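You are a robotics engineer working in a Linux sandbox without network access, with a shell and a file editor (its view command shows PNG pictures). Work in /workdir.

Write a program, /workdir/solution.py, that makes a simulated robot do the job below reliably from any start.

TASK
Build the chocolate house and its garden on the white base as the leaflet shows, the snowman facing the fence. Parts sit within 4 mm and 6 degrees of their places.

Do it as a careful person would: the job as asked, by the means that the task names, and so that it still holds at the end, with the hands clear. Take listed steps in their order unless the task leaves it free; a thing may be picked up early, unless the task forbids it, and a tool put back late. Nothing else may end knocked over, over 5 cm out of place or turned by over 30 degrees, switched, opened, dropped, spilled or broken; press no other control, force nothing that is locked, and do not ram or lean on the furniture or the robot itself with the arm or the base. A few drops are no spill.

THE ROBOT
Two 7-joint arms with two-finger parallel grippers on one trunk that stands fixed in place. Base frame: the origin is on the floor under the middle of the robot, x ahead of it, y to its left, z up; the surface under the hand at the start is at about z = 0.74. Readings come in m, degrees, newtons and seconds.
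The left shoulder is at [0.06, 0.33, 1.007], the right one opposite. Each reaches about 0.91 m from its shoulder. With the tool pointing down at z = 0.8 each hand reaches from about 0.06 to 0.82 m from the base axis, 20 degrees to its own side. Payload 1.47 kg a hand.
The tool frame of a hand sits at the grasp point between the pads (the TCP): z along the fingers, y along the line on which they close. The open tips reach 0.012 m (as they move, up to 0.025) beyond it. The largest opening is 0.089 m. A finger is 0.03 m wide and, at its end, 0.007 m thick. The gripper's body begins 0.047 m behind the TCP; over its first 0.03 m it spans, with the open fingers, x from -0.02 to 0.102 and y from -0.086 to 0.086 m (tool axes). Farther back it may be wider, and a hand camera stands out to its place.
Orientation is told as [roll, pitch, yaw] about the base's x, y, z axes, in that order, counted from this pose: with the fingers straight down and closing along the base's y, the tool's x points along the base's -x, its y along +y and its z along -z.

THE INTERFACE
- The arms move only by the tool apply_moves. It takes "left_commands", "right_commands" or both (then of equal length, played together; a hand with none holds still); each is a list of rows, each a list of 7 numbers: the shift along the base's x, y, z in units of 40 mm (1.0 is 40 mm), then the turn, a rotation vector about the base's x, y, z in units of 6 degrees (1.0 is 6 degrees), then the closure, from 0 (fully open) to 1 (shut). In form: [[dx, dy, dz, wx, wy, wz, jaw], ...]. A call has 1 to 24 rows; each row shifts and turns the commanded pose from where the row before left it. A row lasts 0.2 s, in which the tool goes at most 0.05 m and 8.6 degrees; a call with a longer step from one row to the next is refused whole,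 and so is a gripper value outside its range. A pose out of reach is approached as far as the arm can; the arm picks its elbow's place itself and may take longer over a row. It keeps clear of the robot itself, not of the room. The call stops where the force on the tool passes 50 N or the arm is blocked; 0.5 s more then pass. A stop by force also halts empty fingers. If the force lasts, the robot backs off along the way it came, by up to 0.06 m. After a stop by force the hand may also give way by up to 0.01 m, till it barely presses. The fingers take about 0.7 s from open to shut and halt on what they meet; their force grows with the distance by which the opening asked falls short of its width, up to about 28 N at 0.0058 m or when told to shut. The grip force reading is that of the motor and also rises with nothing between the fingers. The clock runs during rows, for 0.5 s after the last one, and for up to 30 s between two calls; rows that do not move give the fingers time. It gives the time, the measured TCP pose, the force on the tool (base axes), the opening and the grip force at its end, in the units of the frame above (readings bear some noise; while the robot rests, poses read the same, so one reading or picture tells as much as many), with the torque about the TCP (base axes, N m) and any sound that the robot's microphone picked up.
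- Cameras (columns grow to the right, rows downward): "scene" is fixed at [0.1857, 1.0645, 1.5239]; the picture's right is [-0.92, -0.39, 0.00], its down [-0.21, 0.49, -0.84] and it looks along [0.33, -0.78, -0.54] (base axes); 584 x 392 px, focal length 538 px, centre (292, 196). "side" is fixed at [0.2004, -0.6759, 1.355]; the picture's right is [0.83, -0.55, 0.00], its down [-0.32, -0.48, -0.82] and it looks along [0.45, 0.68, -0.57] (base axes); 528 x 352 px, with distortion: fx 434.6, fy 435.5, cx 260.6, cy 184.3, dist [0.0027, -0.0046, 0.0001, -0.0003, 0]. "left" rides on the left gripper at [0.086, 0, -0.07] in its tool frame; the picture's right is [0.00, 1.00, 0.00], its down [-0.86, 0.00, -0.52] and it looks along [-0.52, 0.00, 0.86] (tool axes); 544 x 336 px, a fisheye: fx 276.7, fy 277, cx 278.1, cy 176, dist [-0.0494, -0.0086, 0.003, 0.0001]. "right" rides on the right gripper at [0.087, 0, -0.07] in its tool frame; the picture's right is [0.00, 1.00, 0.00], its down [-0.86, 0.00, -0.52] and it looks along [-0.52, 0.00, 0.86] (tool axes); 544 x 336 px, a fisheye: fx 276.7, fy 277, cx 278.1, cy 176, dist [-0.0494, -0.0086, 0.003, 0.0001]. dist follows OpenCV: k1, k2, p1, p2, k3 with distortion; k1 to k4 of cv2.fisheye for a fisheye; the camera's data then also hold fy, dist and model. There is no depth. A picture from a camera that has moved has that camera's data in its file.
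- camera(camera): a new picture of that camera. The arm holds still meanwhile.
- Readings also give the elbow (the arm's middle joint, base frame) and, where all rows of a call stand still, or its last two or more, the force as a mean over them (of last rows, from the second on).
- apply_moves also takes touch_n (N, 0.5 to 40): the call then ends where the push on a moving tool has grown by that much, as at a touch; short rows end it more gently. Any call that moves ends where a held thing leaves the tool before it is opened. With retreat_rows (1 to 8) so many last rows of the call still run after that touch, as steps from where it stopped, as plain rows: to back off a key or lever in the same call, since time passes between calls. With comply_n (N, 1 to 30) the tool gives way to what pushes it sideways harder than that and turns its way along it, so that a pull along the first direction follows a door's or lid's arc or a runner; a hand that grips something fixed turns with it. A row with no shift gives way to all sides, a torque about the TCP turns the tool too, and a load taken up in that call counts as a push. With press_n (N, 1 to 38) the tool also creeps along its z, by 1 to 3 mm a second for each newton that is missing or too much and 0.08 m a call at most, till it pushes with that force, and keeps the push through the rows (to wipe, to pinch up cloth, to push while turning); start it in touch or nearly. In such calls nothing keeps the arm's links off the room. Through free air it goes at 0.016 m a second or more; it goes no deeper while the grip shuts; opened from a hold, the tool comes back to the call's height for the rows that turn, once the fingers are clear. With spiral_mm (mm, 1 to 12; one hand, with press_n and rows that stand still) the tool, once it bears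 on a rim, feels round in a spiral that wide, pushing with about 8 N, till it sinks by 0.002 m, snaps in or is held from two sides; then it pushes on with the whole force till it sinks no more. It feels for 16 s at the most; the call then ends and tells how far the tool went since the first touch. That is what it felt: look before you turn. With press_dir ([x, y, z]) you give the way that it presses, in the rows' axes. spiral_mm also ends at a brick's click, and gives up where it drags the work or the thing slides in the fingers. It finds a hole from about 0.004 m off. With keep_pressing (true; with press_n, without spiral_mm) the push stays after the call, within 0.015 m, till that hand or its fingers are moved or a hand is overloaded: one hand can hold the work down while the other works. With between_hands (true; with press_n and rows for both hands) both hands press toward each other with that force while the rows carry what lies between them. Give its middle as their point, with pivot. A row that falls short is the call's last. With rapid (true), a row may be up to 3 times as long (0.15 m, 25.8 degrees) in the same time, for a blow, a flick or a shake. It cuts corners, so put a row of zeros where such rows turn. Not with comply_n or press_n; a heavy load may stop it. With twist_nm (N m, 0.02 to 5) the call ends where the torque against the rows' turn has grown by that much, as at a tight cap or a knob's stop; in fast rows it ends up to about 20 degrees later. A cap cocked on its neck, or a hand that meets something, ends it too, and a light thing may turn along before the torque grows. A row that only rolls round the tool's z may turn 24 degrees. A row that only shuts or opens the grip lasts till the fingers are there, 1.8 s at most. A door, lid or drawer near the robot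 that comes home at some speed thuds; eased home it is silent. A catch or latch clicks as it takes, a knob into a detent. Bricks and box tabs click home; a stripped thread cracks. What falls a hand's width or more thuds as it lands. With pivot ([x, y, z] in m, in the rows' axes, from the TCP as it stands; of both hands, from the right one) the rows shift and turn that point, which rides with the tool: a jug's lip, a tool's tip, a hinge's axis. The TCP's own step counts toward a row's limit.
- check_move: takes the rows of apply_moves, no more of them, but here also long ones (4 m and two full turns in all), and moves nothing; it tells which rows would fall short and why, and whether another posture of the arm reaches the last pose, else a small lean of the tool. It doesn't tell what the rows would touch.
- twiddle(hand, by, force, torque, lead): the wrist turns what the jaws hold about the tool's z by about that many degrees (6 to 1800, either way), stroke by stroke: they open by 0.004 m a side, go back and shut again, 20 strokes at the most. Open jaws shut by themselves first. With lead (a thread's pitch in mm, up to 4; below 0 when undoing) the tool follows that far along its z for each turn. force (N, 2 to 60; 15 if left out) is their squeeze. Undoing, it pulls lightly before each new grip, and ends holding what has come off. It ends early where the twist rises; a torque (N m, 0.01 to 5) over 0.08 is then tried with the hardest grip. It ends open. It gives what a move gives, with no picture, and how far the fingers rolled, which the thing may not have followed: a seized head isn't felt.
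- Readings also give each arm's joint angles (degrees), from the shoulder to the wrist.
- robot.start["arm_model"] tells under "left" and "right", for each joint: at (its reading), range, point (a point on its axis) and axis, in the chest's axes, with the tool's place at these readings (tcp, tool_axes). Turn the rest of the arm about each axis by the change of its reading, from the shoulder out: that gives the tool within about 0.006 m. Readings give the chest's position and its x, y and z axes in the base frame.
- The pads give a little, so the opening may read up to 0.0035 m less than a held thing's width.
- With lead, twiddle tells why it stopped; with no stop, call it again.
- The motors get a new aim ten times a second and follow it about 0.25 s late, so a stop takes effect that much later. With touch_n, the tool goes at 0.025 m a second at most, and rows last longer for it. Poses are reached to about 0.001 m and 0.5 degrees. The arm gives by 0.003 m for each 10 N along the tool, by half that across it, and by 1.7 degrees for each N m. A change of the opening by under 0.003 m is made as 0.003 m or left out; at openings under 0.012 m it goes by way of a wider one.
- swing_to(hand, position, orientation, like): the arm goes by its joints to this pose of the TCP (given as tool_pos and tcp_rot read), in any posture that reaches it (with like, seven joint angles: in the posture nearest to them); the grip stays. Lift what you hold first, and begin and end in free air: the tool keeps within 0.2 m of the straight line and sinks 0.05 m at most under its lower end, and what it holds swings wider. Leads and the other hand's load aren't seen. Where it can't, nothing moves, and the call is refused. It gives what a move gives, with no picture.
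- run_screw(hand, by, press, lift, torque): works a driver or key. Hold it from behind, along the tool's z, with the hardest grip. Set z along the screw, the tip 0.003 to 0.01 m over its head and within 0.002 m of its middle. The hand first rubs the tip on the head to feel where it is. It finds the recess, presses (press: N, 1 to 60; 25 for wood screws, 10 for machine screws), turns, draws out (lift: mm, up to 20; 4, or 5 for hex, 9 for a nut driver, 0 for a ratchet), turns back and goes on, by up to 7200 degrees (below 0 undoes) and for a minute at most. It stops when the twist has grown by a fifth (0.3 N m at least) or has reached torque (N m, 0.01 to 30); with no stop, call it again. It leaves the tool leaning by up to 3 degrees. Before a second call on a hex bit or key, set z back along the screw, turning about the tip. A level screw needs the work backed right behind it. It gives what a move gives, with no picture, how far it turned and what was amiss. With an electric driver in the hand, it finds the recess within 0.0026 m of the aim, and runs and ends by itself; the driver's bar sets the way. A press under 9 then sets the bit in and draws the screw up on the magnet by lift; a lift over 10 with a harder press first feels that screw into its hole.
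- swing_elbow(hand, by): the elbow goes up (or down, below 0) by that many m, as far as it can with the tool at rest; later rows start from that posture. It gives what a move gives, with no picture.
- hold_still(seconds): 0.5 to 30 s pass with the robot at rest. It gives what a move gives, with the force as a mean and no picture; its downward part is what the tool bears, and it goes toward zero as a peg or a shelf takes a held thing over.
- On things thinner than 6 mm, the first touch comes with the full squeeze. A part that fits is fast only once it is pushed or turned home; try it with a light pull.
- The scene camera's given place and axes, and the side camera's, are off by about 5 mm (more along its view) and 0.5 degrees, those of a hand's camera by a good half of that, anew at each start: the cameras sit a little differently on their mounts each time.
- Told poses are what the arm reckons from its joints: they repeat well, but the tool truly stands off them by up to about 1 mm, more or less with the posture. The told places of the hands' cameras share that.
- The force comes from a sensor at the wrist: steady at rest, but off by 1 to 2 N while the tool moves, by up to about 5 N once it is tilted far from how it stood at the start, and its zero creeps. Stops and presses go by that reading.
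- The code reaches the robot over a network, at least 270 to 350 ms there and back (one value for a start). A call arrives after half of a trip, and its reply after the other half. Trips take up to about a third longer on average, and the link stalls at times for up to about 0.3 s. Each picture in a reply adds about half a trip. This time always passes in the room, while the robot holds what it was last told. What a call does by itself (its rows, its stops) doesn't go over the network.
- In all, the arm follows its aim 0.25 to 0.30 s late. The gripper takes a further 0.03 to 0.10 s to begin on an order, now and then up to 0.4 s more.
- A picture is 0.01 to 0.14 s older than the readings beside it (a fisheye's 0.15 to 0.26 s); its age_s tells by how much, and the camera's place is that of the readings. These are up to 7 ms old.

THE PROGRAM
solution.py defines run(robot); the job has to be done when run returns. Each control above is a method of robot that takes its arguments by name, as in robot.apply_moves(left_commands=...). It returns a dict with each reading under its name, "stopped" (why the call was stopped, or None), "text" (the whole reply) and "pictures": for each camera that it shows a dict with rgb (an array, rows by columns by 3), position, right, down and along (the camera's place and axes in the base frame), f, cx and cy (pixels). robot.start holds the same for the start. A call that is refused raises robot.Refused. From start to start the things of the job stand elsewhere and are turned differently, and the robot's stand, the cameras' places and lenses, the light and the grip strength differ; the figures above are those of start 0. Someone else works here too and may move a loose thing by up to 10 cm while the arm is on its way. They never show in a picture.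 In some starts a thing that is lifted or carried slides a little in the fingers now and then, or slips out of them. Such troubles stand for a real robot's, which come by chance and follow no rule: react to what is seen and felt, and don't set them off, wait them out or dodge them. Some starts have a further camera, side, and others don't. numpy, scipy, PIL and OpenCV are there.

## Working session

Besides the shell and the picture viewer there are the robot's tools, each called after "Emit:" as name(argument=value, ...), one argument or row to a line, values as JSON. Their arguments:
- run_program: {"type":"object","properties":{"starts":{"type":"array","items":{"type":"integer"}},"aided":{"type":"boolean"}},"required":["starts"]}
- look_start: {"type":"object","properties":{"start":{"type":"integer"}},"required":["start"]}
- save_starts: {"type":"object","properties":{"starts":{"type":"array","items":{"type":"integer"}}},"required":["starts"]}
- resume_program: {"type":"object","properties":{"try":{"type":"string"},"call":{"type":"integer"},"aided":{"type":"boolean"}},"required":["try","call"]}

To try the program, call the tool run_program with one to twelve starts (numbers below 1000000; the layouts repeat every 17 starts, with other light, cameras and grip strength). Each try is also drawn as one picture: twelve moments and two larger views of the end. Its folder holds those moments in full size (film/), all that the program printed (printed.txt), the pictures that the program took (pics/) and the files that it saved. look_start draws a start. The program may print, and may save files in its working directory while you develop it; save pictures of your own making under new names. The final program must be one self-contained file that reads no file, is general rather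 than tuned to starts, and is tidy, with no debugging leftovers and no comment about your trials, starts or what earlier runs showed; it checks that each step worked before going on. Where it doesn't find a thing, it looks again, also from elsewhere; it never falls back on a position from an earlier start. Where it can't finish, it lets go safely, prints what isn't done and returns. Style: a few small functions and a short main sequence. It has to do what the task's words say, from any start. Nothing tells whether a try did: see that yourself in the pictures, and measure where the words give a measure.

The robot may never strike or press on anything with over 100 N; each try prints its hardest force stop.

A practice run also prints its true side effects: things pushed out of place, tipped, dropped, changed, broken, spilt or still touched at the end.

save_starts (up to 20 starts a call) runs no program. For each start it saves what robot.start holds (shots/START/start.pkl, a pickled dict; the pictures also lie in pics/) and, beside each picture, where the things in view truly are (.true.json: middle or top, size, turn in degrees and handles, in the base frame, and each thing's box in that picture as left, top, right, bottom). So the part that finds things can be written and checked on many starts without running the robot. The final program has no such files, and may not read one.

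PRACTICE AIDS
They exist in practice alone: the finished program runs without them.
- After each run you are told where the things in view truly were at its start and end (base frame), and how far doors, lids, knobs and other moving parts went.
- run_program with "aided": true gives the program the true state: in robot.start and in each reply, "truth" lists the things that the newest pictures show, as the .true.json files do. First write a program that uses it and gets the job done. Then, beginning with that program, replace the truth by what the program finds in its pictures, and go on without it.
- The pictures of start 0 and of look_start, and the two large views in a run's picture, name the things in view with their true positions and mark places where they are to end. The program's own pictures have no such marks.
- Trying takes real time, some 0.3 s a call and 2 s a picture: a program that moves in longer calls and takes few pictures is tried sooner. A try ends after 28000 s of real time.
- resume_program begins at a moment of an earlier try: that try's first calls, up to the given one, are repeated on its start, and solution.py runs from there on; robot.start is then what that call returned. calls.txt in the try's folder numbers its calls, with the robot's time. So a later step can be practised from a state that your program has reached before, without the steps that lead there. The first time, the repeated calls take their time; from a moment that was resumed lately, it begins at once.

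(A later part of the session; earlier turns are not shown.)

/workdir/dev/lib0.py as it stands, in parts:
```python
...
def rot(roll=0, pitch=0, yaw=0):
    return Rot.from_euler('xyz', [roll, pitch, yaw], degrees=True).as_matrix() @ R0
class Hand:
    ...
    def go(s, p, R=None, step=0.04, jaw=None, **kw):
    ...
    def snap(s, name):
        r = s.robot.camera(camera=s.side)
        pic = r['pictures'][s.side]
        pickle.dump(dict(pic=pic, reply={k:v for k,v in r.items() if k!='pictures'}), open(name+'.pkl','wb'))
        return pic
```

Emit:
run_program(
  starts=[0],
  aided=true,
)

```text
start 0: the program ran to its end; ended at 24 s after 17 calls; force stops 0; side effects: none; picture: runs/002_start0/film.png
truly, at the start (base frame, m): snow base middle [0.586, 0.114, 0.748], turned -95.0 degrees; gable wall middle [0.588, 0.344, 0.796], turned -91.0 degrees; gable wall middle [0.546, 0.345, 0.796], turned -91.0 degrees; side wall middle [0.504, 0.345, 0.776], turned -91.0 degrees; side wall middle [0.462, 0.346, 0.776], turned -91.0 degrees; door slab middle [0.42, 0.346, 0.774], turned -91.0 degrees; fir tree middle [0.686, -0.099, 0.79], turned -90.0 degrees; fir tree middle [0.687, -0.193, 0.79], turned -90.0 degrees; fence panel middle [0.642, -0.1, 0.766], turned -90.0 degrees; fence panel middle [0.643, -0.194, 0.766], turned -90.0 degrees; roof slab middle [0.767, -0.052, 0.755], turned 180.0 degrees; candy stick middle [0.59, -0.075, 0.776], turned -90.0 degrees; roof slab middle [0.763, 0.105, 0.755], turned -161.0 degrees; candy stick middle [0.59, -0.121, 0.776], turned -90.0 degrees; wafer roll middle [0.532, -0.147, 0.762], turned 0.0 degrees; snowman body middle [0.758, -0.299, 0.759], turned 118.0 degrees
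truly, at the end (base frame, m): snow base middle [0.586, 0.114, 0.748], turned -95.0 degrees; gable wall middle [0.588, 0.344, 0.796], turned -91.0 degrees; gable wall middle [0.546, 0.345, 0.796], turned -91.0 degrees; side wall middle [0.504, 0.345, 0.776], turned -91.0 degrees; side wall middle [0.462, 0.346, 0.776], turned -91.0 degrees; door slab middle [0.42, 0.346, 0.774], turned -91.0 degrees; fir tree middle [0.686, -0.099, 0.79], turned -90.0 degrees; fir tree middle [0.687, -0.193, 0.79], turned -90.0 degrees; fence panel middle [0.642, -0.1, 0.766], turned -90.0 degrees; fence panel middle [0.643, -0.194, 0.766], turned -90.0 degrees; roof slab middle [0.767, -0.052, 0.755], turned 180.0 degrees; candy stick middle [0.59, -0.075, 0.776], turned -90.0 degrees; roof slab middle [0.763, 0.105, 0.755], turned -161.0 degrees; candy stick middle [0.59, -0.121, 0.776], turned -90.0 degrees; wafer roll middle [0.532, -0.147, 0.762], turned 0.0 degrees; snowman body middle [0.758, -0.299, 0.759], turned 118.0 degrees
.1, -14.7, 79.8, -7.8, 29.9, -144.4] F [-0.2, -0.1, -0.2] w 0.0889 t 17.3
left go [0.74 0.15 0.87] -> [0.7397, 0.1504, 0.8701] [-0.1, -29.9, 0.2] [26.3, 35.4, -12.3, 96.6, -5.5, 20.1, -157.0] F [0.2, -0.2, -0.4] w 0.0889 t 21.2
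taken
[{'name': 'snow base', 'centre': [0.586, 0.114, 0.748], 'size': [0.272, 0.192, 0.016], 'yaw': -95.0, 'tilt': 0, 'foot_top_z': [0.74, 0.756]}, {'name': 'gable wall', 'centre': [0.588, 0.344, 0.796], 'size': [0.131, 0.007, 0.1], 'yaw': -91.0, 'tilt': 0, 'foot_top_z': [0.746, 0.846]}, {'name': 'gable wall', 'centre': [0.546, 0.345, 0.796], 'size': [0.131, 0.007, 0.1], 'yaw': -91.0, 'tilt': 0, 'foot_top_z': [0.746, 0.846]}, {'name': 'side wall', 'centre': [0.504, 0.345, 0.776], 'size': [0.081, 0.007, 0.061], 'yaw': -91.0, 'tilt': 0, 'foot_top_z': [0.746, 0.807]}, {'name': 'side wall', 'centre': [0.462, 0.346, 0.776], 'size': [0.081, 0.007, 0.061], 'yaw': -91.0, 'tilt': 0, 'foot_top_z': [0.746, 0.807]}, {'name': 'door slab', 'centre': [0.42, 0.346, 0.774], 'size': [0.028, 0.007, 0.056], 'yaw': -91.0, 'tilt': 0, 'foot_top_z': [0.746, 0.802]}, {'name': 'fir tree', 'centre': [0.686, -0.099, 0.79], 'size': [0.05, 0.007, 0.088], 'yaw': -90.0, 'tilt': 0, 'foot_top_z': [0.746, 0.834]}, {'name': 'fir tree', 'centre': [0.687, -0.193, 0.79], 'size': [0.05, 0.007, 0.088], 'yaw': -90.0, 'tilt': 0, 'foot_top_z': [0.746, 0.834]}, {'name': 'fence panel', 'centre': [0.642, -0.1, 0.766], 'size': [0.07, 0.007, 0.04], 'yaw': -90.0, 'tilt': 0, 'foot_top_z': [0.746, 0.786]}, {'name': 'fence panel', 'centre': [0.643, -0.194, 0.766], 'size': [0.07, 0.007, 0.04], 'yaw': -90.0, 'tilt': 0, 'foot_top_z': [0.746, 0.786]}, {'name': 'roof slab', 'centre': [0.767, -0.052, 0.755], 'size': [0.069, 0.122, 0.031], 'yaw': 180.0, 'tilt': 0, 'foot_top_z': [0.74, 0.771]}, {'name': 'candy stick', 'centre': [0.59, -0.075, 0.776], 'size': [0.01, 0.01, 0.06], 'yaw': -90.0, 'tilt': 0, 'foot_top_z': [0.746, 0.806]}, {'name': 'roof slab', 'centre': [0.763, 0.105, 0.755], 'size': [0.069, 0.122, 0.031], 'yaw': -161.0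, 'tilt': 0, 'foot_top_z': [0.74, 0.771]}, {'name': 'candy stick', 'centre': [0.59, -0.121, 0.776], 'size': [0.01, 0.01, 0.06], 'yaw': -90.0, 'tilt': 0, 'foot_top_z': [0.746, 0.806]}, {'name': 'wafer roll', 'centre': [0.532, -0.147, 0.762], 'size': [0.013, 0.013, 0.12], 'yaw': 0.0, 'tilt': 90, 'foot_top_z': [0.756, 0.769]}, {'name': 'snowman body', 'centre': [0.758, -0.299, 0.759], 'size': [0.035, 0.035, 0.039], 'yaw': 118.0, 'tilt': 0, 'foot_top_z': [0.74, 0.779]}]
```

```bash
cd /workdir; ls -R runs/002_start0 | head -70; cut -c1-400 runs/002_start0/printed.txt | head -50; cat runs/002_start0/calls.txt | cut -c1-200; python3 -c "
import cv2,pickle,glob,numpy as np
for f in sorted(glob.glob('runs/002_start0/**/leaf*.pkl',recursive=True)):
    d=pickle.load(open(f,'rb')); im=d['pic']['rgb'][::-1,::-1,::-1]
    cv2.imwrite('v/'+f.split('/')[-1][:-4]+'.png',cv2.resize(im,None,fx=3,fy=3,interpolation=cv2.INTER_CUBIC))
"
```

```text
runs/002_start0:
calls.txt
film
film.png
leaf0.pkl
leaf1.pkl
leaf2.pkl
leaf3.pkl
leaf4.pkl
pics
printed.txt
solution.py

runs/002_start0/film:
00_0s.png
01_0s.png
02_5s.png
03_5s.png
04_11s.png
05_11s.png
06_17s.png
07_17s.png
08_23s.png
09_23s.png
10_24s.png
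11_24s.png

runs/002_start0/pics:
000_left.json
000_left.png
000_right.json
000_right.png
000_scene.json
000_scene.png
000_side.json
000_side.png
005_left.json
005_left.png
009_left.json
009_left.png
012_left.json
012_left.png
016_left.json
016_left.png
020_left.json
020_left.png
021_left.json
021_left.png
right go [ 0.35 -0.45  1.05] -> [0.3498, -0.4501, 1.0497] [0.0, -0.1, 0.0] [55.6, -61.5, -46.0, 129.2, -39.9, 99.9, -158.9] F [-0.2, 0.0, -0.3] w 0.0889 t 3.0
time_s: 3.0
left_tool_pos: [0.4352, 0.1569, 1.0268]
left_tcp_rot: [0.0, 0.0, 0.0]
left_wrist_force: [-0.1, -0.2, 0.0]
left_torque: [0.02, -0.01, -0.01]
left_gripper_width: 0.0889
left_grip_force: 0.0
left_joint angles: [39.8, -12.9, -13.6, 120.3, -3.2, 72.3, -152.5]
left_elbow: [0.0559, 0.35, 1.304]
right_tool_pos: [0.3498, -0.4501, 1.0497]
right_tcp_rot: [0.0, -0.1, 0.0]
right_wrist_force: [-0.2, 0.0, -0.3]
right_torque: [0.01, -0.02, -0.01]
right_gripper_width: 0.0889
right_grip_force: 0.1
right_joint angles: [55.6, -61.5, -46.0, 129.2, -39.9, 99.9, -158.9]
right_elbow: [-0.0441, -0.5503, 1.1792]
right joints allow a turn about the tool's z of: [360.0, -50.0]
chest position: [0.0, 0.0, 1.0071]
chest axes: [[1.0, 0.0, 0.0], [0.0, 1.0, 0.0], [0.0, 0.0, 1.0]]
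dict_keys(['stopped', 'text', 'time_s', 'left_tool_pos', 'left_tcp_rot', 'left_wrist_force', 'left_torque', 'left_gripper_width', 'left_grip_force', 'left_joint angles', 'left_elbow', 'right_tool_pos', 'right_tcp_rot', 'right_wrist_force', 'right_torque', 'right_gripper_width', 'right_grip_force', 'right_joint angles', 'right_elbow', "right joints allow a turn about the tool's z of", 'chest positi
dict_keys([])
[{'name': 'snow base', 'centre': [0.586, 0.114, 0.748], 'size': [0.272, 0.192, 0.016], 'yaw': -95.0, 'tilt': 0, 'foot_top_z': [0.74, 0.756]}, {'name': 'gable wall', 'centre': [0.588, 0.344, 0.796], 'size': [0.131, 0.007, 0.1], 'yaw': -91.0, 'tilt': 0, 'foot_top_z': [0.746, 0.846]}, {'name': 'gable wall', 'centre': [0.546, 0.345, 0.796], 'size': [0.131, 0.007, 0.1], 'yaw': -91.0, 'tilt': 0, 'foot_t
left go [0.7  0.08 0.98] -> [0.7001, 0.0806, 0.9808] [-0.1, -29.8, 0.2] [35.4, 24.6, -13.9, 93.5, -10.4, 35.5, -148.6] F [-0.1, -0.5, 0.1] w 0.0889 t 5.3
left go [0.76 0.15 0.95] -> [0.7592, 0.1491, 0.95] [-0.1, -29.9, 0.2] [26.1, 32.7, -12.7, 87.0, -3.1, 32.2, -160.5] F [-0.2, -0.4, -0.3] w 0.0889 t 9.5
left go [0.76 0.02 0.95] -> [0.7602, 0.0201, 0.9506] [0.0, -29.9, 0.3] [35.9, 44.2, -14.5, 67.7, -5.3, 42.4, -148.8] F [0.3, 0.0, 0.0] w 0.0889 t 13.1
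left go [0.74 0.02 0.87] -> [0.7398, 0.0201, 0.8697] [-0.1, -29.9, 0.2] [37.5, 45.1, -14.7, 79.8, -7.8, 29.9, -144.4] F [-0.2, -0.1, -0.2] w 0.0889 t 17.3
left go [0.74 0.15 0.87] -> [0.7397, 0.1504, 0.8701] [-0.1, -29.9, 0.2] [26.3, 35.4, -12.3, 96.6, -5.5, 20.1, -157.0] F [0.2, -0.2, -0.4] w 0.0889 t 21.2
taken
[{'name': 'snow base', 'centre': [0.586, 0.114, 0.748], 'size': [0.272, 0.192, 0.016], 'yaw': -95.0, 'tilt': 0, 'foot_top_z': [0.74, 0.756]}, {'name': 'gable wall', 'centre': [0.588, 0.344, 0.796], 'size': [0.131, 0.007, 0.1], 'yaw': -91.0, 'tilt': 0, 'foot_top_z': [0.746, 0.846]}, {'name': 'gable wall', 'centre': [0.546, 0.345, 0.796], 'size': [0.131, 0.007, 0.1], 'yaw': -91.0, 'tilt': 0, 'foot_t
1 3.0 s apply_moves
2 5.3 s apply_moves
3 6.7 s hold_still
4 7.0 s camera
5 9.5 s apply_moves
6 10.9 s hold_still
7 11.2 s camera
8 13.1 s apply_moves
9 14.4 s hold_still
10 14.8 s camera
11 17.3 s apply_moves
12 18.7 s hold_still
13 19.1 s camera
14 21.2 s apply_moves
15 22.5 s hold_still
16 22.9 s camera
17 23.4 s camera
```

View /workdir/v/leaf0.png

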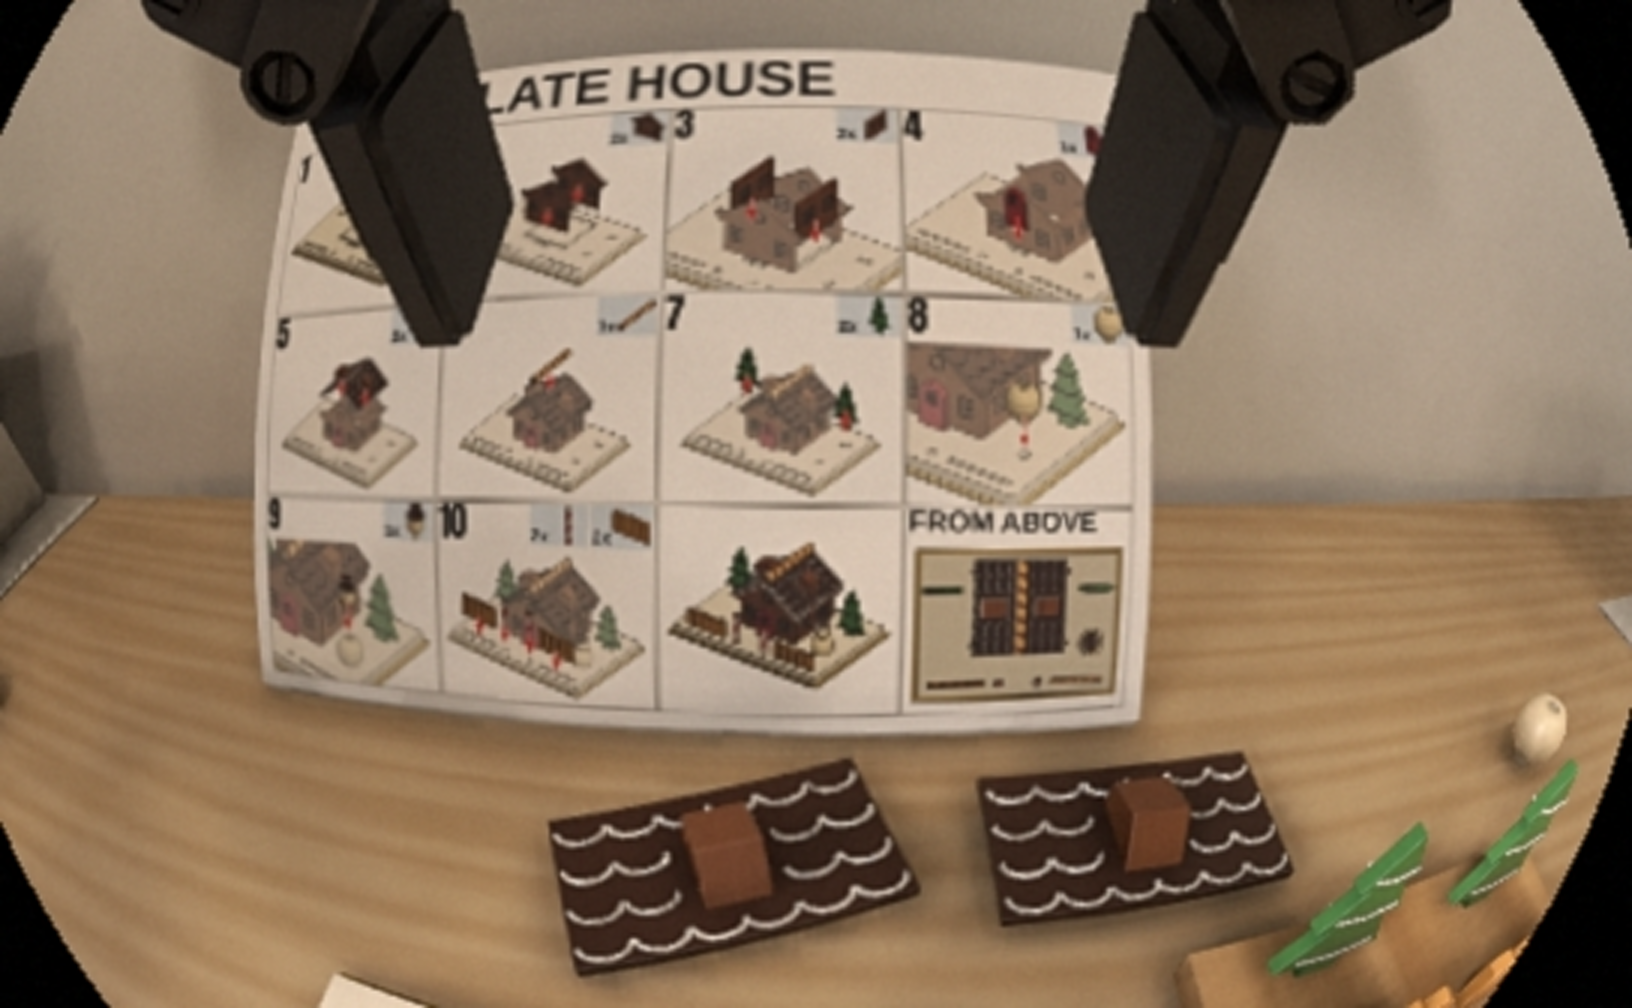

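View /workdir/v/leaf3.png

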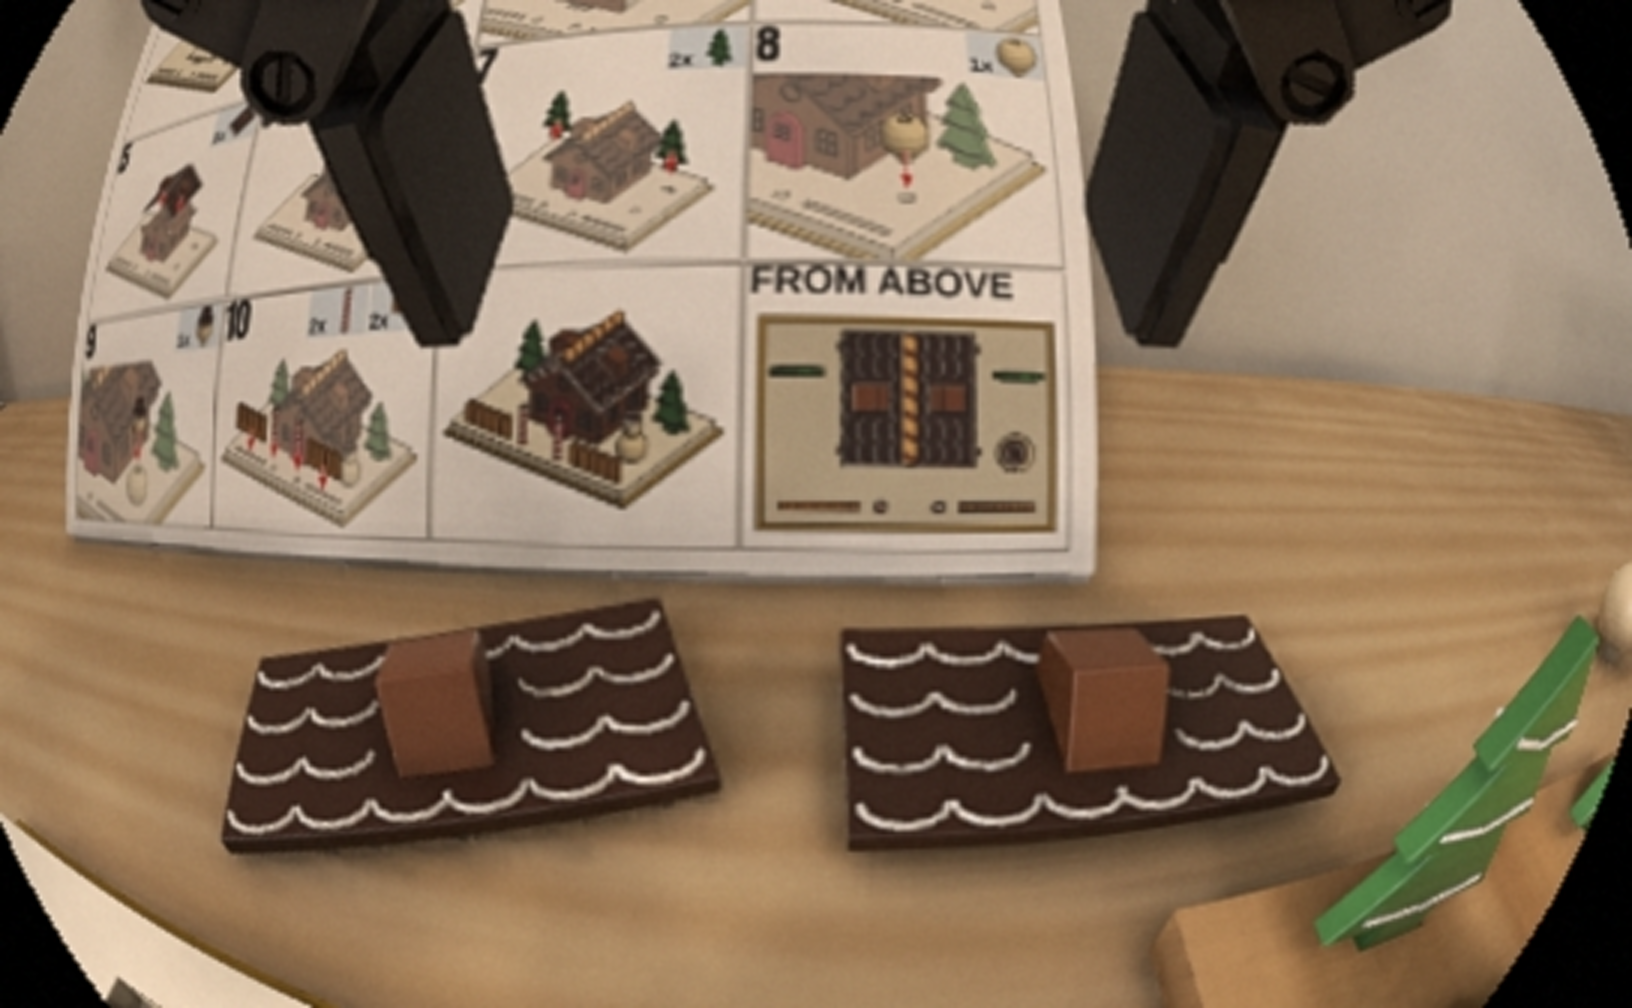

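```bash
cd /workdir; cat > dev/e2.py <<'EOF'
CAM_P = np.array([0.0865,0,-0.07])
def cam_at(c, yaw, pitch):
    R = rot(0,pitch,0); R = Rot.from_euler('z',yaw,degrees=True).as_matrix()@R
    return np.array(c)-R@CAM_P, R
def view(H, target, dist, yaw, pitch, name, dv=0):
    R = Rot.from_euler('z',yaw,degrees=True).as_matrix()@rot(0,pitch,0)
    a=np.radians(31.1-dv)
    along = R@np.array([-np.sin(a),0,np.cos(a)])
    p,R = cam_at(np.array(target)-along*dist, yaw, pitch)
    H.go(p,R); H.robot.hold_still(seconds=0.5); H.snap(name)
def run(robot):
    L = Hand(robot,'left'); Rr = Hand(robot,'right')
    Rr.go([0.35,-0.45,1.05], rot())
    B=[0.586,0.114,0.756]
    view(L,B,0.24,0,20,'b0',8)
    view(L,B,0.20,0,0,'b1',8)
    view(L,B,0.22,-45,10,'b2',8)
    view(L,B,0.24,-90,20,'b3',8)
    view(L,B,0.22,-135,0,'b4',8)
    view(L,B,0.22,-180,0,'b5',8)
    view(L,B,0.22,-90,0,'b6',8)
    view(L,[0.515,0.114,0.756],0.15,0,15,'b7',10)
    view(L,[0.53,0.03,0.756],0.15,0,15,'b8',10)
    view(L,[0.53,0.19,0.756],0.15,0,15,'b9',10)
    view(L,[0.60,0.03,0.756],0.15,0,15,'b10',10)
    view(L,[0.60,0.19,0.756],0.15,0,15,'b11',10)
    L.go([0.5,0.2,1.0],rot())
    K=[0.5,0.345,0.79]
    view(L,K,0.25,0,0,'k0',8)
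    view(L,[0.46,0.345,0.79],0.22,0,-20,'k1',8)
    L.go([0.5,0.345,1.0],rot())
    view(L,K,0.22,-60,0,'k2',8)
    view(L,K,0.22,-90,0,'k3',8)
    view(L,[0.57,0.345,0.8],0.22,-135,0,'k4',8)
    view(L,[0.58,0.345,0.8],0.2,-180,-10,'k5',8)
    L.go([0.5,0.345,1.05],rot(0,0,-90))
    L.go([0.35,0.45,1.05],rot())
    T=[0.61,-0.147,0.77]
    view(Rr,T,0.24,0,0,'t0',8)
    view(Rr,T,0.24,0,25,'t1',8)
    view(Rr,[0.66,-0.147,0.79],0.19,0,-20,'t2',8)
    view(Rr,[0.53,-0.147,0.76],0.16,0,-10,'t3',12)
    Rr.go([0.55,-0.2,1.0],rot())
    view(Rr,T,0.22,45,0,'t4',8)
    view(Rr,T,0.22,-45,0,'t5',8)
    view(Rr,T,0.22,-90,0,'t6',8)
    Rr.go([0.55,-0.2,1.0],rot())
    Hd=[0.505,-0.345,0.76]
    view(Rr,Hd,0.16,0,0,'h0',12)
    view(Rr,Hd,0.16,0,-25,'h1',15)
    view(Rr,Hd,0.16,-60,-25,'h2',15)
    view(Rr,Hd,0.16,-130,-25,'h3',15)
    Rr.go([0.55,-0.3,0.95],rot(0,0,-60))
    S=[0.758,-0.299,0.76]
    view(Rr,S,0.16,-20,0,'s0',12)
    view(Rr,S,0.16,-20,-25,'s1',15)
    Rr.go([0.65,-0.2,1.0],rot())
    F=[0.767,-0.052,0.755]
    view(Rr,F,0.2,0,0,'f0',8)
    view(Rr,F,0.2,45,0,'f1',8)
    Rr.go([0.55,-0.2,1.0],rot())
EOF
cat dev/lib0.py dev/e2.py > solution.py
```

```text
(no output)
```

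Emit:
run_program(
  starts=[0],
)

```text
start 0: the program ran to its end; ended at 169 s after 109 calls; force stops 0; side effects: none; picture: runs/003_start0/film.png
truly, at the start (base frame, m): snow base middle [0.586, 0.114, 0.748], turned -95.0 degrees; gable wall middle [0.588, 0.344, 0.796], turned -91.0 degrees; gable wall middle [0.546, 0.345, 0.796], turned -91.0 degrees; side wall middle [0.504, 0.345, 0.776], turned -91.0 degrees; side wall middle [0.462, 0.346, 0.776], turned -91.0 degrees; door slab middle [0.42, 0.346, 0.774], turned -91.0 degrees; fir tree middle [0.686, -0.099, 0.79], turned -90.0 degrees; fir tree middle [0.687, -0.193, 0.79], turned -90.0 degrees; fence panel middle [0.642, -0.1, 0.766], turned -90.0 degrees; fence panel middle [0.643, -0.194, 0.766], turned -90.0 degrees; roof slab middle [0.767, -0.052, 0.755], turned 180.0 degrees; candy stick middle [0.59, -0.075, 0.776], turned -90.0 degrees; roof slab middle [0.763, 0.105, 0.755], turned -161.0 degrees; candy stick middle [0.59, -0.121, 0.776], turned -90.0 degrees; wafer roll middle [0.532, -0.147, 0.762], turned 0.0 degrees; snowman body middle [0.758, -0.299, 0.759], turned 118.0 degrees
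truly, at the end (base frame, m): snow base middle [0.586, 0.114, 0.748], turned -95.0 degrees; gable wall middle [0.588, 0.344, 0.796], turned -91.0 degrees; gable wall middle [0.546, 0.345, 0.796], turned -91.0 degrees; side wall middle [0.504, 0.345, 0.776], turned -91.0 degrees; side wall middle [0.462, 0.346, 0.776], turned -91.0 degrees; door slab middle [0.42, 0.346, 0.774], turned -91.0 degrees; fir tree middle [0.686, -0.099, 0.79], turned -90.0 degrees; fir tree middle [0.687, -0.193, 0.79], turned -90.0 degrees; fence panel middle [0.642, -0.1, 0.766], turned -90.0 degrees; fence panel middle [0.643, -0.194, 0.766], turned -90.0 degrees; roof slab middle [0.767, -0.052, 0.755], turned 180.0 degrees; candy stick middle [0.59, -0.075, 0.776], turned -90.0 degrees; roof slab middle [0.763, 0.105, 0.755], turned -161.0 degrees; candy stick middle [0.59, -0.121, 0.776], turned -90.0 degrees; wafer roll middle [0.532, -0.147, 0.762], turned 0.0 degrees; snowman body middle [0.758, -0.299, 0.759], turned 118.0 degrees
108.8
right go [ 0.6101 -0.1469  0.9024] -> [0.5928, -0.1473, 0.9058] [0.2, -6.0, 45.2] [136.3, -72.8, -83.1, 101.0, -73.0, 87.3, -166.4] F [-0.3, 0.0, -0.5] w 0.0889 t 111.1
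right go [ 0.6101 -0.1471  0.9024] -> [0.593, -0.148, 0.9064] [0.2, -6.3, -45.2] [141.3, -62.3, -90.4, 98.3, -68.7, 87.1, -76.0] F [0.3, 0.0, -0.4] w 0.0889 t 116.5
right go [ 0.61   -0.1472  0.9024] -> [0.5932, -0.1476, 0.906] [0.3, -6.3, -90.2] [146.0, -57.6, -96.5, 92.9, -61.6, 87.9, -34.6] F [0.4, 0.0, -0.3] w 0.0889 t 120.5
right go [ 0.55 -0.2   1.  ] -> [0.5332, -0.2006, 1.0032] [0.2, -6.1, 0.1] [123.6, -65.4, -69.0, 108.8, -64.8, 96.7, -121.2] F [-0.2, 0.0, -0.1] w 0.0889 t 125.8
right go [ 0.5391 -0.345   0.8412] -> [0.5219, -0.3449, 0.8442] [0.2, -6.0, 0.0] [99.6, -80.4, -81.7, 127.4, -81.7, 86.4, -132.1] F [0.1, 0.0, -0.4] w 0.0889 t 128.0
right go [ 0.5078 -0.345   0.8537] -> [0.4923, -0.346, 0.856] [0.2, -31.3, -0.3] [78.2, -85.9, -82.7, 152.4, -106.9, 70.5, -124.5] F [-0.4, 0.0, -0.4] w 0.0889 t 132.4
right go [ 0.5064 -0.3474  0.8537] -> [0.49, -0.3479, 0.8564] [0.3, -31.3, -60.0] [105.2, -73.5, -79.1, 140.3, -96.9, 102.3, -55.4] F [0.2, 0.1, -0.2] w 0.0889 t 137.6
right go [ 0.5032 -0.3471  0.8537] -> [0.4861, -0.3479, 0.8561] [0.3, -31.3, -130.3] [124.6, -70.2, -88.4, 107.8, -69.6, 116.8, 2.4] F [0.3, 0.2, -0.1] w 0.0889 t 142.4
right go [ 0.55 -0.3   0.95] -> [0.5335, -0.3013, 0.9517] [0.0, -6.4, -60.0] [116.9, -79.6, -67.0, 113.6, -76.7, 108.9, -66.4] F [0.1, 0.1, -0.6] w 0.0889 t 147.2
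right go [ 0.7901 -0.3107  0.8412] -> [0.7732, -0.3134, 0.8433] [0.2, -6.0, -20.4] [152.2, -85.4, -83.6, 53.9, -94.3, 93.6, -133.7] F [0.1, -0.3, -0.4] w 0.0889 t 149.6
right go [ 0.7606 -0.3     0.8537] -> [0.7439, -0.3013, 0.856] [0.0, -31.5, -20.1] [130.6, -84.2, -88.2, 96.8, -113.6, 79.6, -109.8] F [0.0, -0.2, -0.2] w 0.0889 t 153.1
right go [ 0.65 -0.2   1.  ] -> [0.634, -0.2016, 1.0022] [0.2, -6.3, -0.2] [141.2, -73.2, -71.1, 85.3, -78.9, 105.4, -129.2] F [0.2, -0.1, -0.6] w 0.0889 t 157.1
right go [ 0.775 -0.052  0.869] -> [0.7348, -0.0819, 0.8966] [0.1, -6.3, -0.2] [175.5, -77.0, -90.9, 45.7, -84.1, 93.6, -138.5] F [0.0, 0.0, -0.3] w 0.0889 t 159.9
right go [ 0.7727 -0.0463  0.869 ] -> [0.7323, -0.0783, 0.8968] [0.0, -6.5, 37.0] [173.6, -81.2, -81.5, 47.5, -89.7, 95.7, -175.2] F [-0.2, -0.2, -0.5] w 0.0889 t 164.1
right go [ 0.55 -0.2   1.  ] -> [0.5097, -0.2301, 1.0268] [0.0, -6.7, -8.0] [123.8, -75.8, -58.5, 111.1, -70.4, 110.4, -110.2] F [0.0, -0.2, -0.4] w 0.0889 t 169.3
```

```bash
cd /workdir; cut -c1-170 runs/003_start0/printed.txt | head -32; cat > dev/show.py <<'EOF'
import cv2,pickle,sys,numpy as np
def load(run,n): return pickle.load(open(f'/workdir/runs/{run}/{n}.pkl','rb'))
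def mont(run,names,cols=2,scale=1.5,out='v/m.png',flip=True):
    ims=[]
    for n in names:
        im=load(run,n)['pic']['rgb'][:,:,::-1]
        if flip: im=im[::-1,::-1]
        im=cv2.resize(im,None,fx=scale,fy=scale,interpolation=cv2.INTER_CUBIC)
        cv2.putText(im,n,(5,25),0,0.8,(0,255,255),2); ims.append(im)
    while len(ims)%cols: ims.append(ims[0]*0)
    cv2.imwrite('/workdir/'+out,np.vstack([np.hstack(ims[i:i+cols]) for i in range(0,len(ims),cols)]))
if __name__=='__main__':
    mont(sys.argv[1],sys.argv[2].split(','),int(sys.argv[3]),float(sys.argv[4]),sys.argv[5] if len(sys.argv)>5 else 'v/m.png')
EOF
python3 dev/show.py 003_start0 b0,b2,b7,b8,b10,b11 2 1.7 v/m1.png; python3 dev/show.py 003_start0 k0,k1,k2,k3,k4,k5 2 1.7 v/m2.png
```

```text
right go [ 0.35 -0.45  1.05] -> [0.3498, -0.4501, 1.0497] [0.0, -0.1, 0.0] [55.6, -61.5, -46.0, 129.2, -39.9, 99.9, -158.9] F [-0.2, 0.0, -0.3] w 0.0889 t 3.0
left go [0.6304 0.114  0.9003] -> [0.6303, 0.1139, 0.9012] [0.2, 19.8, -0.1] [23.7, 53.9, -12.5, 46.1, 14.9, 100.0, -165.5] F [-0.3, 0.2, 0.1] w 0.0889 t 5.9
left go [0.594 0.114 0.87 ] -> [0.5944, 0.1144, 0.8699] [-0.1, 0.0, 0.0] [37.8, 26.8, -18.6, 99.0, 10.2, 55.7, -164.7] F [-0.3, -0.2, -0.1] w 0.0889 t 10.2
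left go [0.6024 0.0976 0.8863] -> [0.6021, 0.0975, 0.886] [0.2, 10.1, -45.0] [-15.2, 54.9, 66.1, 76.7, -48.9, 89.1, -175.3] F [-0.2, -0.1, -0.1] w 0.0889 t 15.2
left go [0.586  0.0696 0.9003] -> [0.5987, 0.0912, 0.8885] [0.5, 12.1, -54.7] [-13.9, 86.4, 107.9, 72.7, -91.4, 120.3, -175.5] F [-0.2, 0.2, 0.0] w 0.0889 t 18.6
left go [0.5859 0.1139 0.8884] -> [0.5989, 0.0924, 0.8887] [0.7, 12.3, -54.7] [-14.4, 85.0, 106.0, 72.8, -89.6, 119.0, -175.6] F [-0.2, -0.1, -0.3] w 0.0889 t 22.6
left go [0.5858 0.114  0.8884] -> [0.5988, 0.0923, 0.8888] [0.6, 12.2, -54.7] [-14.4, 85.0, 106.1, 72.8, -89.6, 119.0, -175.5] F [-0.2, 0.0, -0.1] w 0.0889 t 25.6
left go [0.586  0.1138 0.8884] -> [0.5985, 0.0921, 0.8891] [1.0, 12.3, 35.5] [-23.1, 90.7, 110.4, 77.8, -82.2, 110.4, -86.5] F [-0.4, -0.1, -0.1] w 0.0889 t 30.8
left go [0.5645 0.114  0.8151] -> [0.5762, 0.0922, 0.8159] [12.9, 3.1, 126.9] [-32.6, 99.3, 104.7, 92.9, -86.0, 100.5, 7.4] F [-0.3, -0.4, 0.1] w 0.0889 t 36.2
left go [0.5795 0.03   0.8151] -> [0.5915, 0.0087, 0.816] [12.9, 3.1, 126.9] [-17.4, 97.3, 105.3, 78.9, -87.7, 98.7, 8.3] F [0.0, 0.1, -0.1] w 0.0889 t 40.5
left go [0.5795 0.19   0.8151] -> [0.5912, 0.1684, 0.8158] [12.9, 3.3, 126.8] [-40.9, 100.7, 106.0, 94.5, -86.4, 103.5, 0.6] F [-0.1, -0.3, -0.2] w 0.0889 t 44.1
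left go [0.6495 0.03   0.8151] -> [0.6613, 0.0082, 0.8158] [12.9, 3.0, 126.8] [-4.0, 92.1, 104.5, 51.2, -87.5, 98.3, -5.4] F [-0.4, -0.5, -0.4] w 0.0889 t 48.0
left go [0.6495 0.19   0.8151] -> [0.6614, 0.168, 0.8165] [12.9, 3.3, 126.7] [-29.4, 96.3, 106.3, 72.9, -87.5, 102.7, -9.3] F [0.1, -0.3, 0.5] w 0.0889 t 51.6
left go [0.5 0.2 1. ] -> [0.512, 0.1795, 1.0006] [0.8, 12.0, 125.5] [-50.2, 90.7, 124.0, 114.4, -77.2, 109.0, 12.7] F [0.3, -0.5, -0.3] w 0.0889 t 55.7
left go [0.4884 0.345  0.95  ] -> [0.5011, 0.3222, 0.9506] [0.7, 12.1, 125.4] [-72.9, 99.7, 121.8, 123.7, -78.4, 109.6, -3.0] F [-0.3, -0.3, 0.0] w 0.0889 t 58.2
left go [0.4149 0.345  0.9144] -> [0.4277, 0.3228, 0.9155] [-16.7, 23.0, 120.0] [-106.6, 101.6, 112.5, 157.4, -86.6, 84.3, -6.9] F [-0.3, 0.1, -0.1] w 0.0889 t 61.7
left go [0.5   0.345 1.   ] -> [0.5123, 0.3233, 1.0014] [0.6, 12.2, 125.6] [-77.4, 80.4, 118.7, 117.3, -64.8, 98.1, -7.5] F [-0.1, -0.1, -0.4] w 0.0889 t 66.0
left go [0.5001 0.3448 0.9224] -> [0.5128, 0.3232, 0.9235] [0.7, 12.4, 65.3] [-70.4, 89.4, 112.1, 112.4, -68.3, 106.3, -67.2] F [-0.1, 0.0, -0.1] w 0.0889 t 68.6
left go [0.5    0.3448 0.9224] -> [0.5124, 0.3231, 0.9233] [0.7, 12.3, 35.2] [-64.9, 88.9, 112.6, 107.4, -68.7, 113.5, -95.6] F [0.0, -0.1, -0.4] w 0.0889 t 72.2
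left go [0.5699 0.3449 0.9324] -> [0.5819, 0.3227, 0.9333] [0.7, 12.0, -9.8] [-48.5, 83.0, 110.3, 87.1, -77.1, 120.9, -146.1] F [-0.3, -0.1, 0.0] w 0.0889 t 76.5
left go [0.5919 0.345  0.9136] -> [0.5953, 0.3232, 0.9216] [-3.8, 16.1, -37.8] [-39.9, 88.3, 115.2, 79.3, -87.7, 130.9, -175.2] F [0.1, 0.0, -0.1] w 0.0889 t 80.3
left go [0.5   0.345 1.05 ] -> [0.503, 0.3237, 1.0583] [2.4, 8.3, 53.6] [-56.3, 82.1, 128.8, 95.3, -65.0, 127.7, -73.4] F [-0.3, 0.2, -0.2] w 0.0889 t 85.7
left go [0.35 0.45 1.05] -> [0.3524, 0.4292, 1.0583] [2.2, 8.5, 143.5] [-98.6, 90.2, 140.1, 127.8, -52.3, 118.8, 5.9] F [0.2, 0.1, -0.5] w 0.0889 t 89.0
right go [ 0.6023 -0.147   0.9208] -> [0.6022, -0.1485, 0.921] [0.0, -0.1, 0.0] [147.4, -41.6, -111.7, 94.1, -40.3, 72.6, -136.4] F [0.0, -0.3, -0.4] w 0.0889 t 92.9
right go [ 0.6668 -0.147   0.9099] -> [0.649, -0.1484, 0.9131] [0.0, 18.7, -0.1] [175.3, -72.6, -97.6, 35.7, -63.0, 115.5, -145.4] F [0.5, -0.3, -0.3] w 0.0889 t 97.5
right go [ 0.6354 -0.147   0.8925] -> [0.618, -0.1484, 0.8958] [0.2, -26.4, -0.1] [130.3, -66.2, -88.2, 115.5, -92.7, 71.0, -109.4] F [-0.2, -0.6, -0.1] w 0.0889 t 101.5
right go [ 0.5495 -0.147   0.8459] -> [0.5322, -0.1487, 0.8495] [-0.1, -16.6, 0.2] [125.6, -67.8, -87.4, 126.4, -86.7, 74.0, -105.7] F [-0.5, -0.2, -0.5] w 0.0889 t 104.9
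right go [ 0.55 -0.2   1.  ] -> [0.5329, -0.201, 1.0033] [0.2, -6.1, 0.2] [122.0, -61.9, -70.6, 109.2, -62.0, 93.7, -122.5] F [0.0, -0.5, -0.5] w 0.0889 t 108.8
right go [ 0.6101 -0.1469  0.9024] -> [0.5928, -0.1473, 0.9058] [0.2, -6.0, 45.2] [136.3, -72.8, -83.1, 101.0, -73.0, 87.3, -166.4] F [-0.3, 0.0, -0.5] w 0.0889 t 111.1
right go [ 0.6101 -0.1471  0.9024] -> [0.593, -0.148, 0.9064] [0.2, -6.3, -45.2] [141.3, -62.3, -90.4, 98.3, -68.7, 87.1, -76.0] F [0.3, 0.0, -0.4] w 0.0889 t 116.5
right go [ 0.61   -0.1472  0.9024] -> [0.5932, -0.1476, 0.906] [0.3, -6.3, -90.2] [146.0, -57.6, -96.5, 92.9, -61.6, 87.9, -34.6] F [0.4, 0.0, -0.3] w 0.0889 t 120.5
right go [ 0.55 -0.2   1.  ] -> [0.5332, -0.2006, 1.0032] [0.2, -6.1, 0.1] [123.6, -65.4, -69.0, 108.8, -64.8, 96.7, -121.2] F [-0.2, 0.0, -0.1] w 0.0889 t 125.8
```

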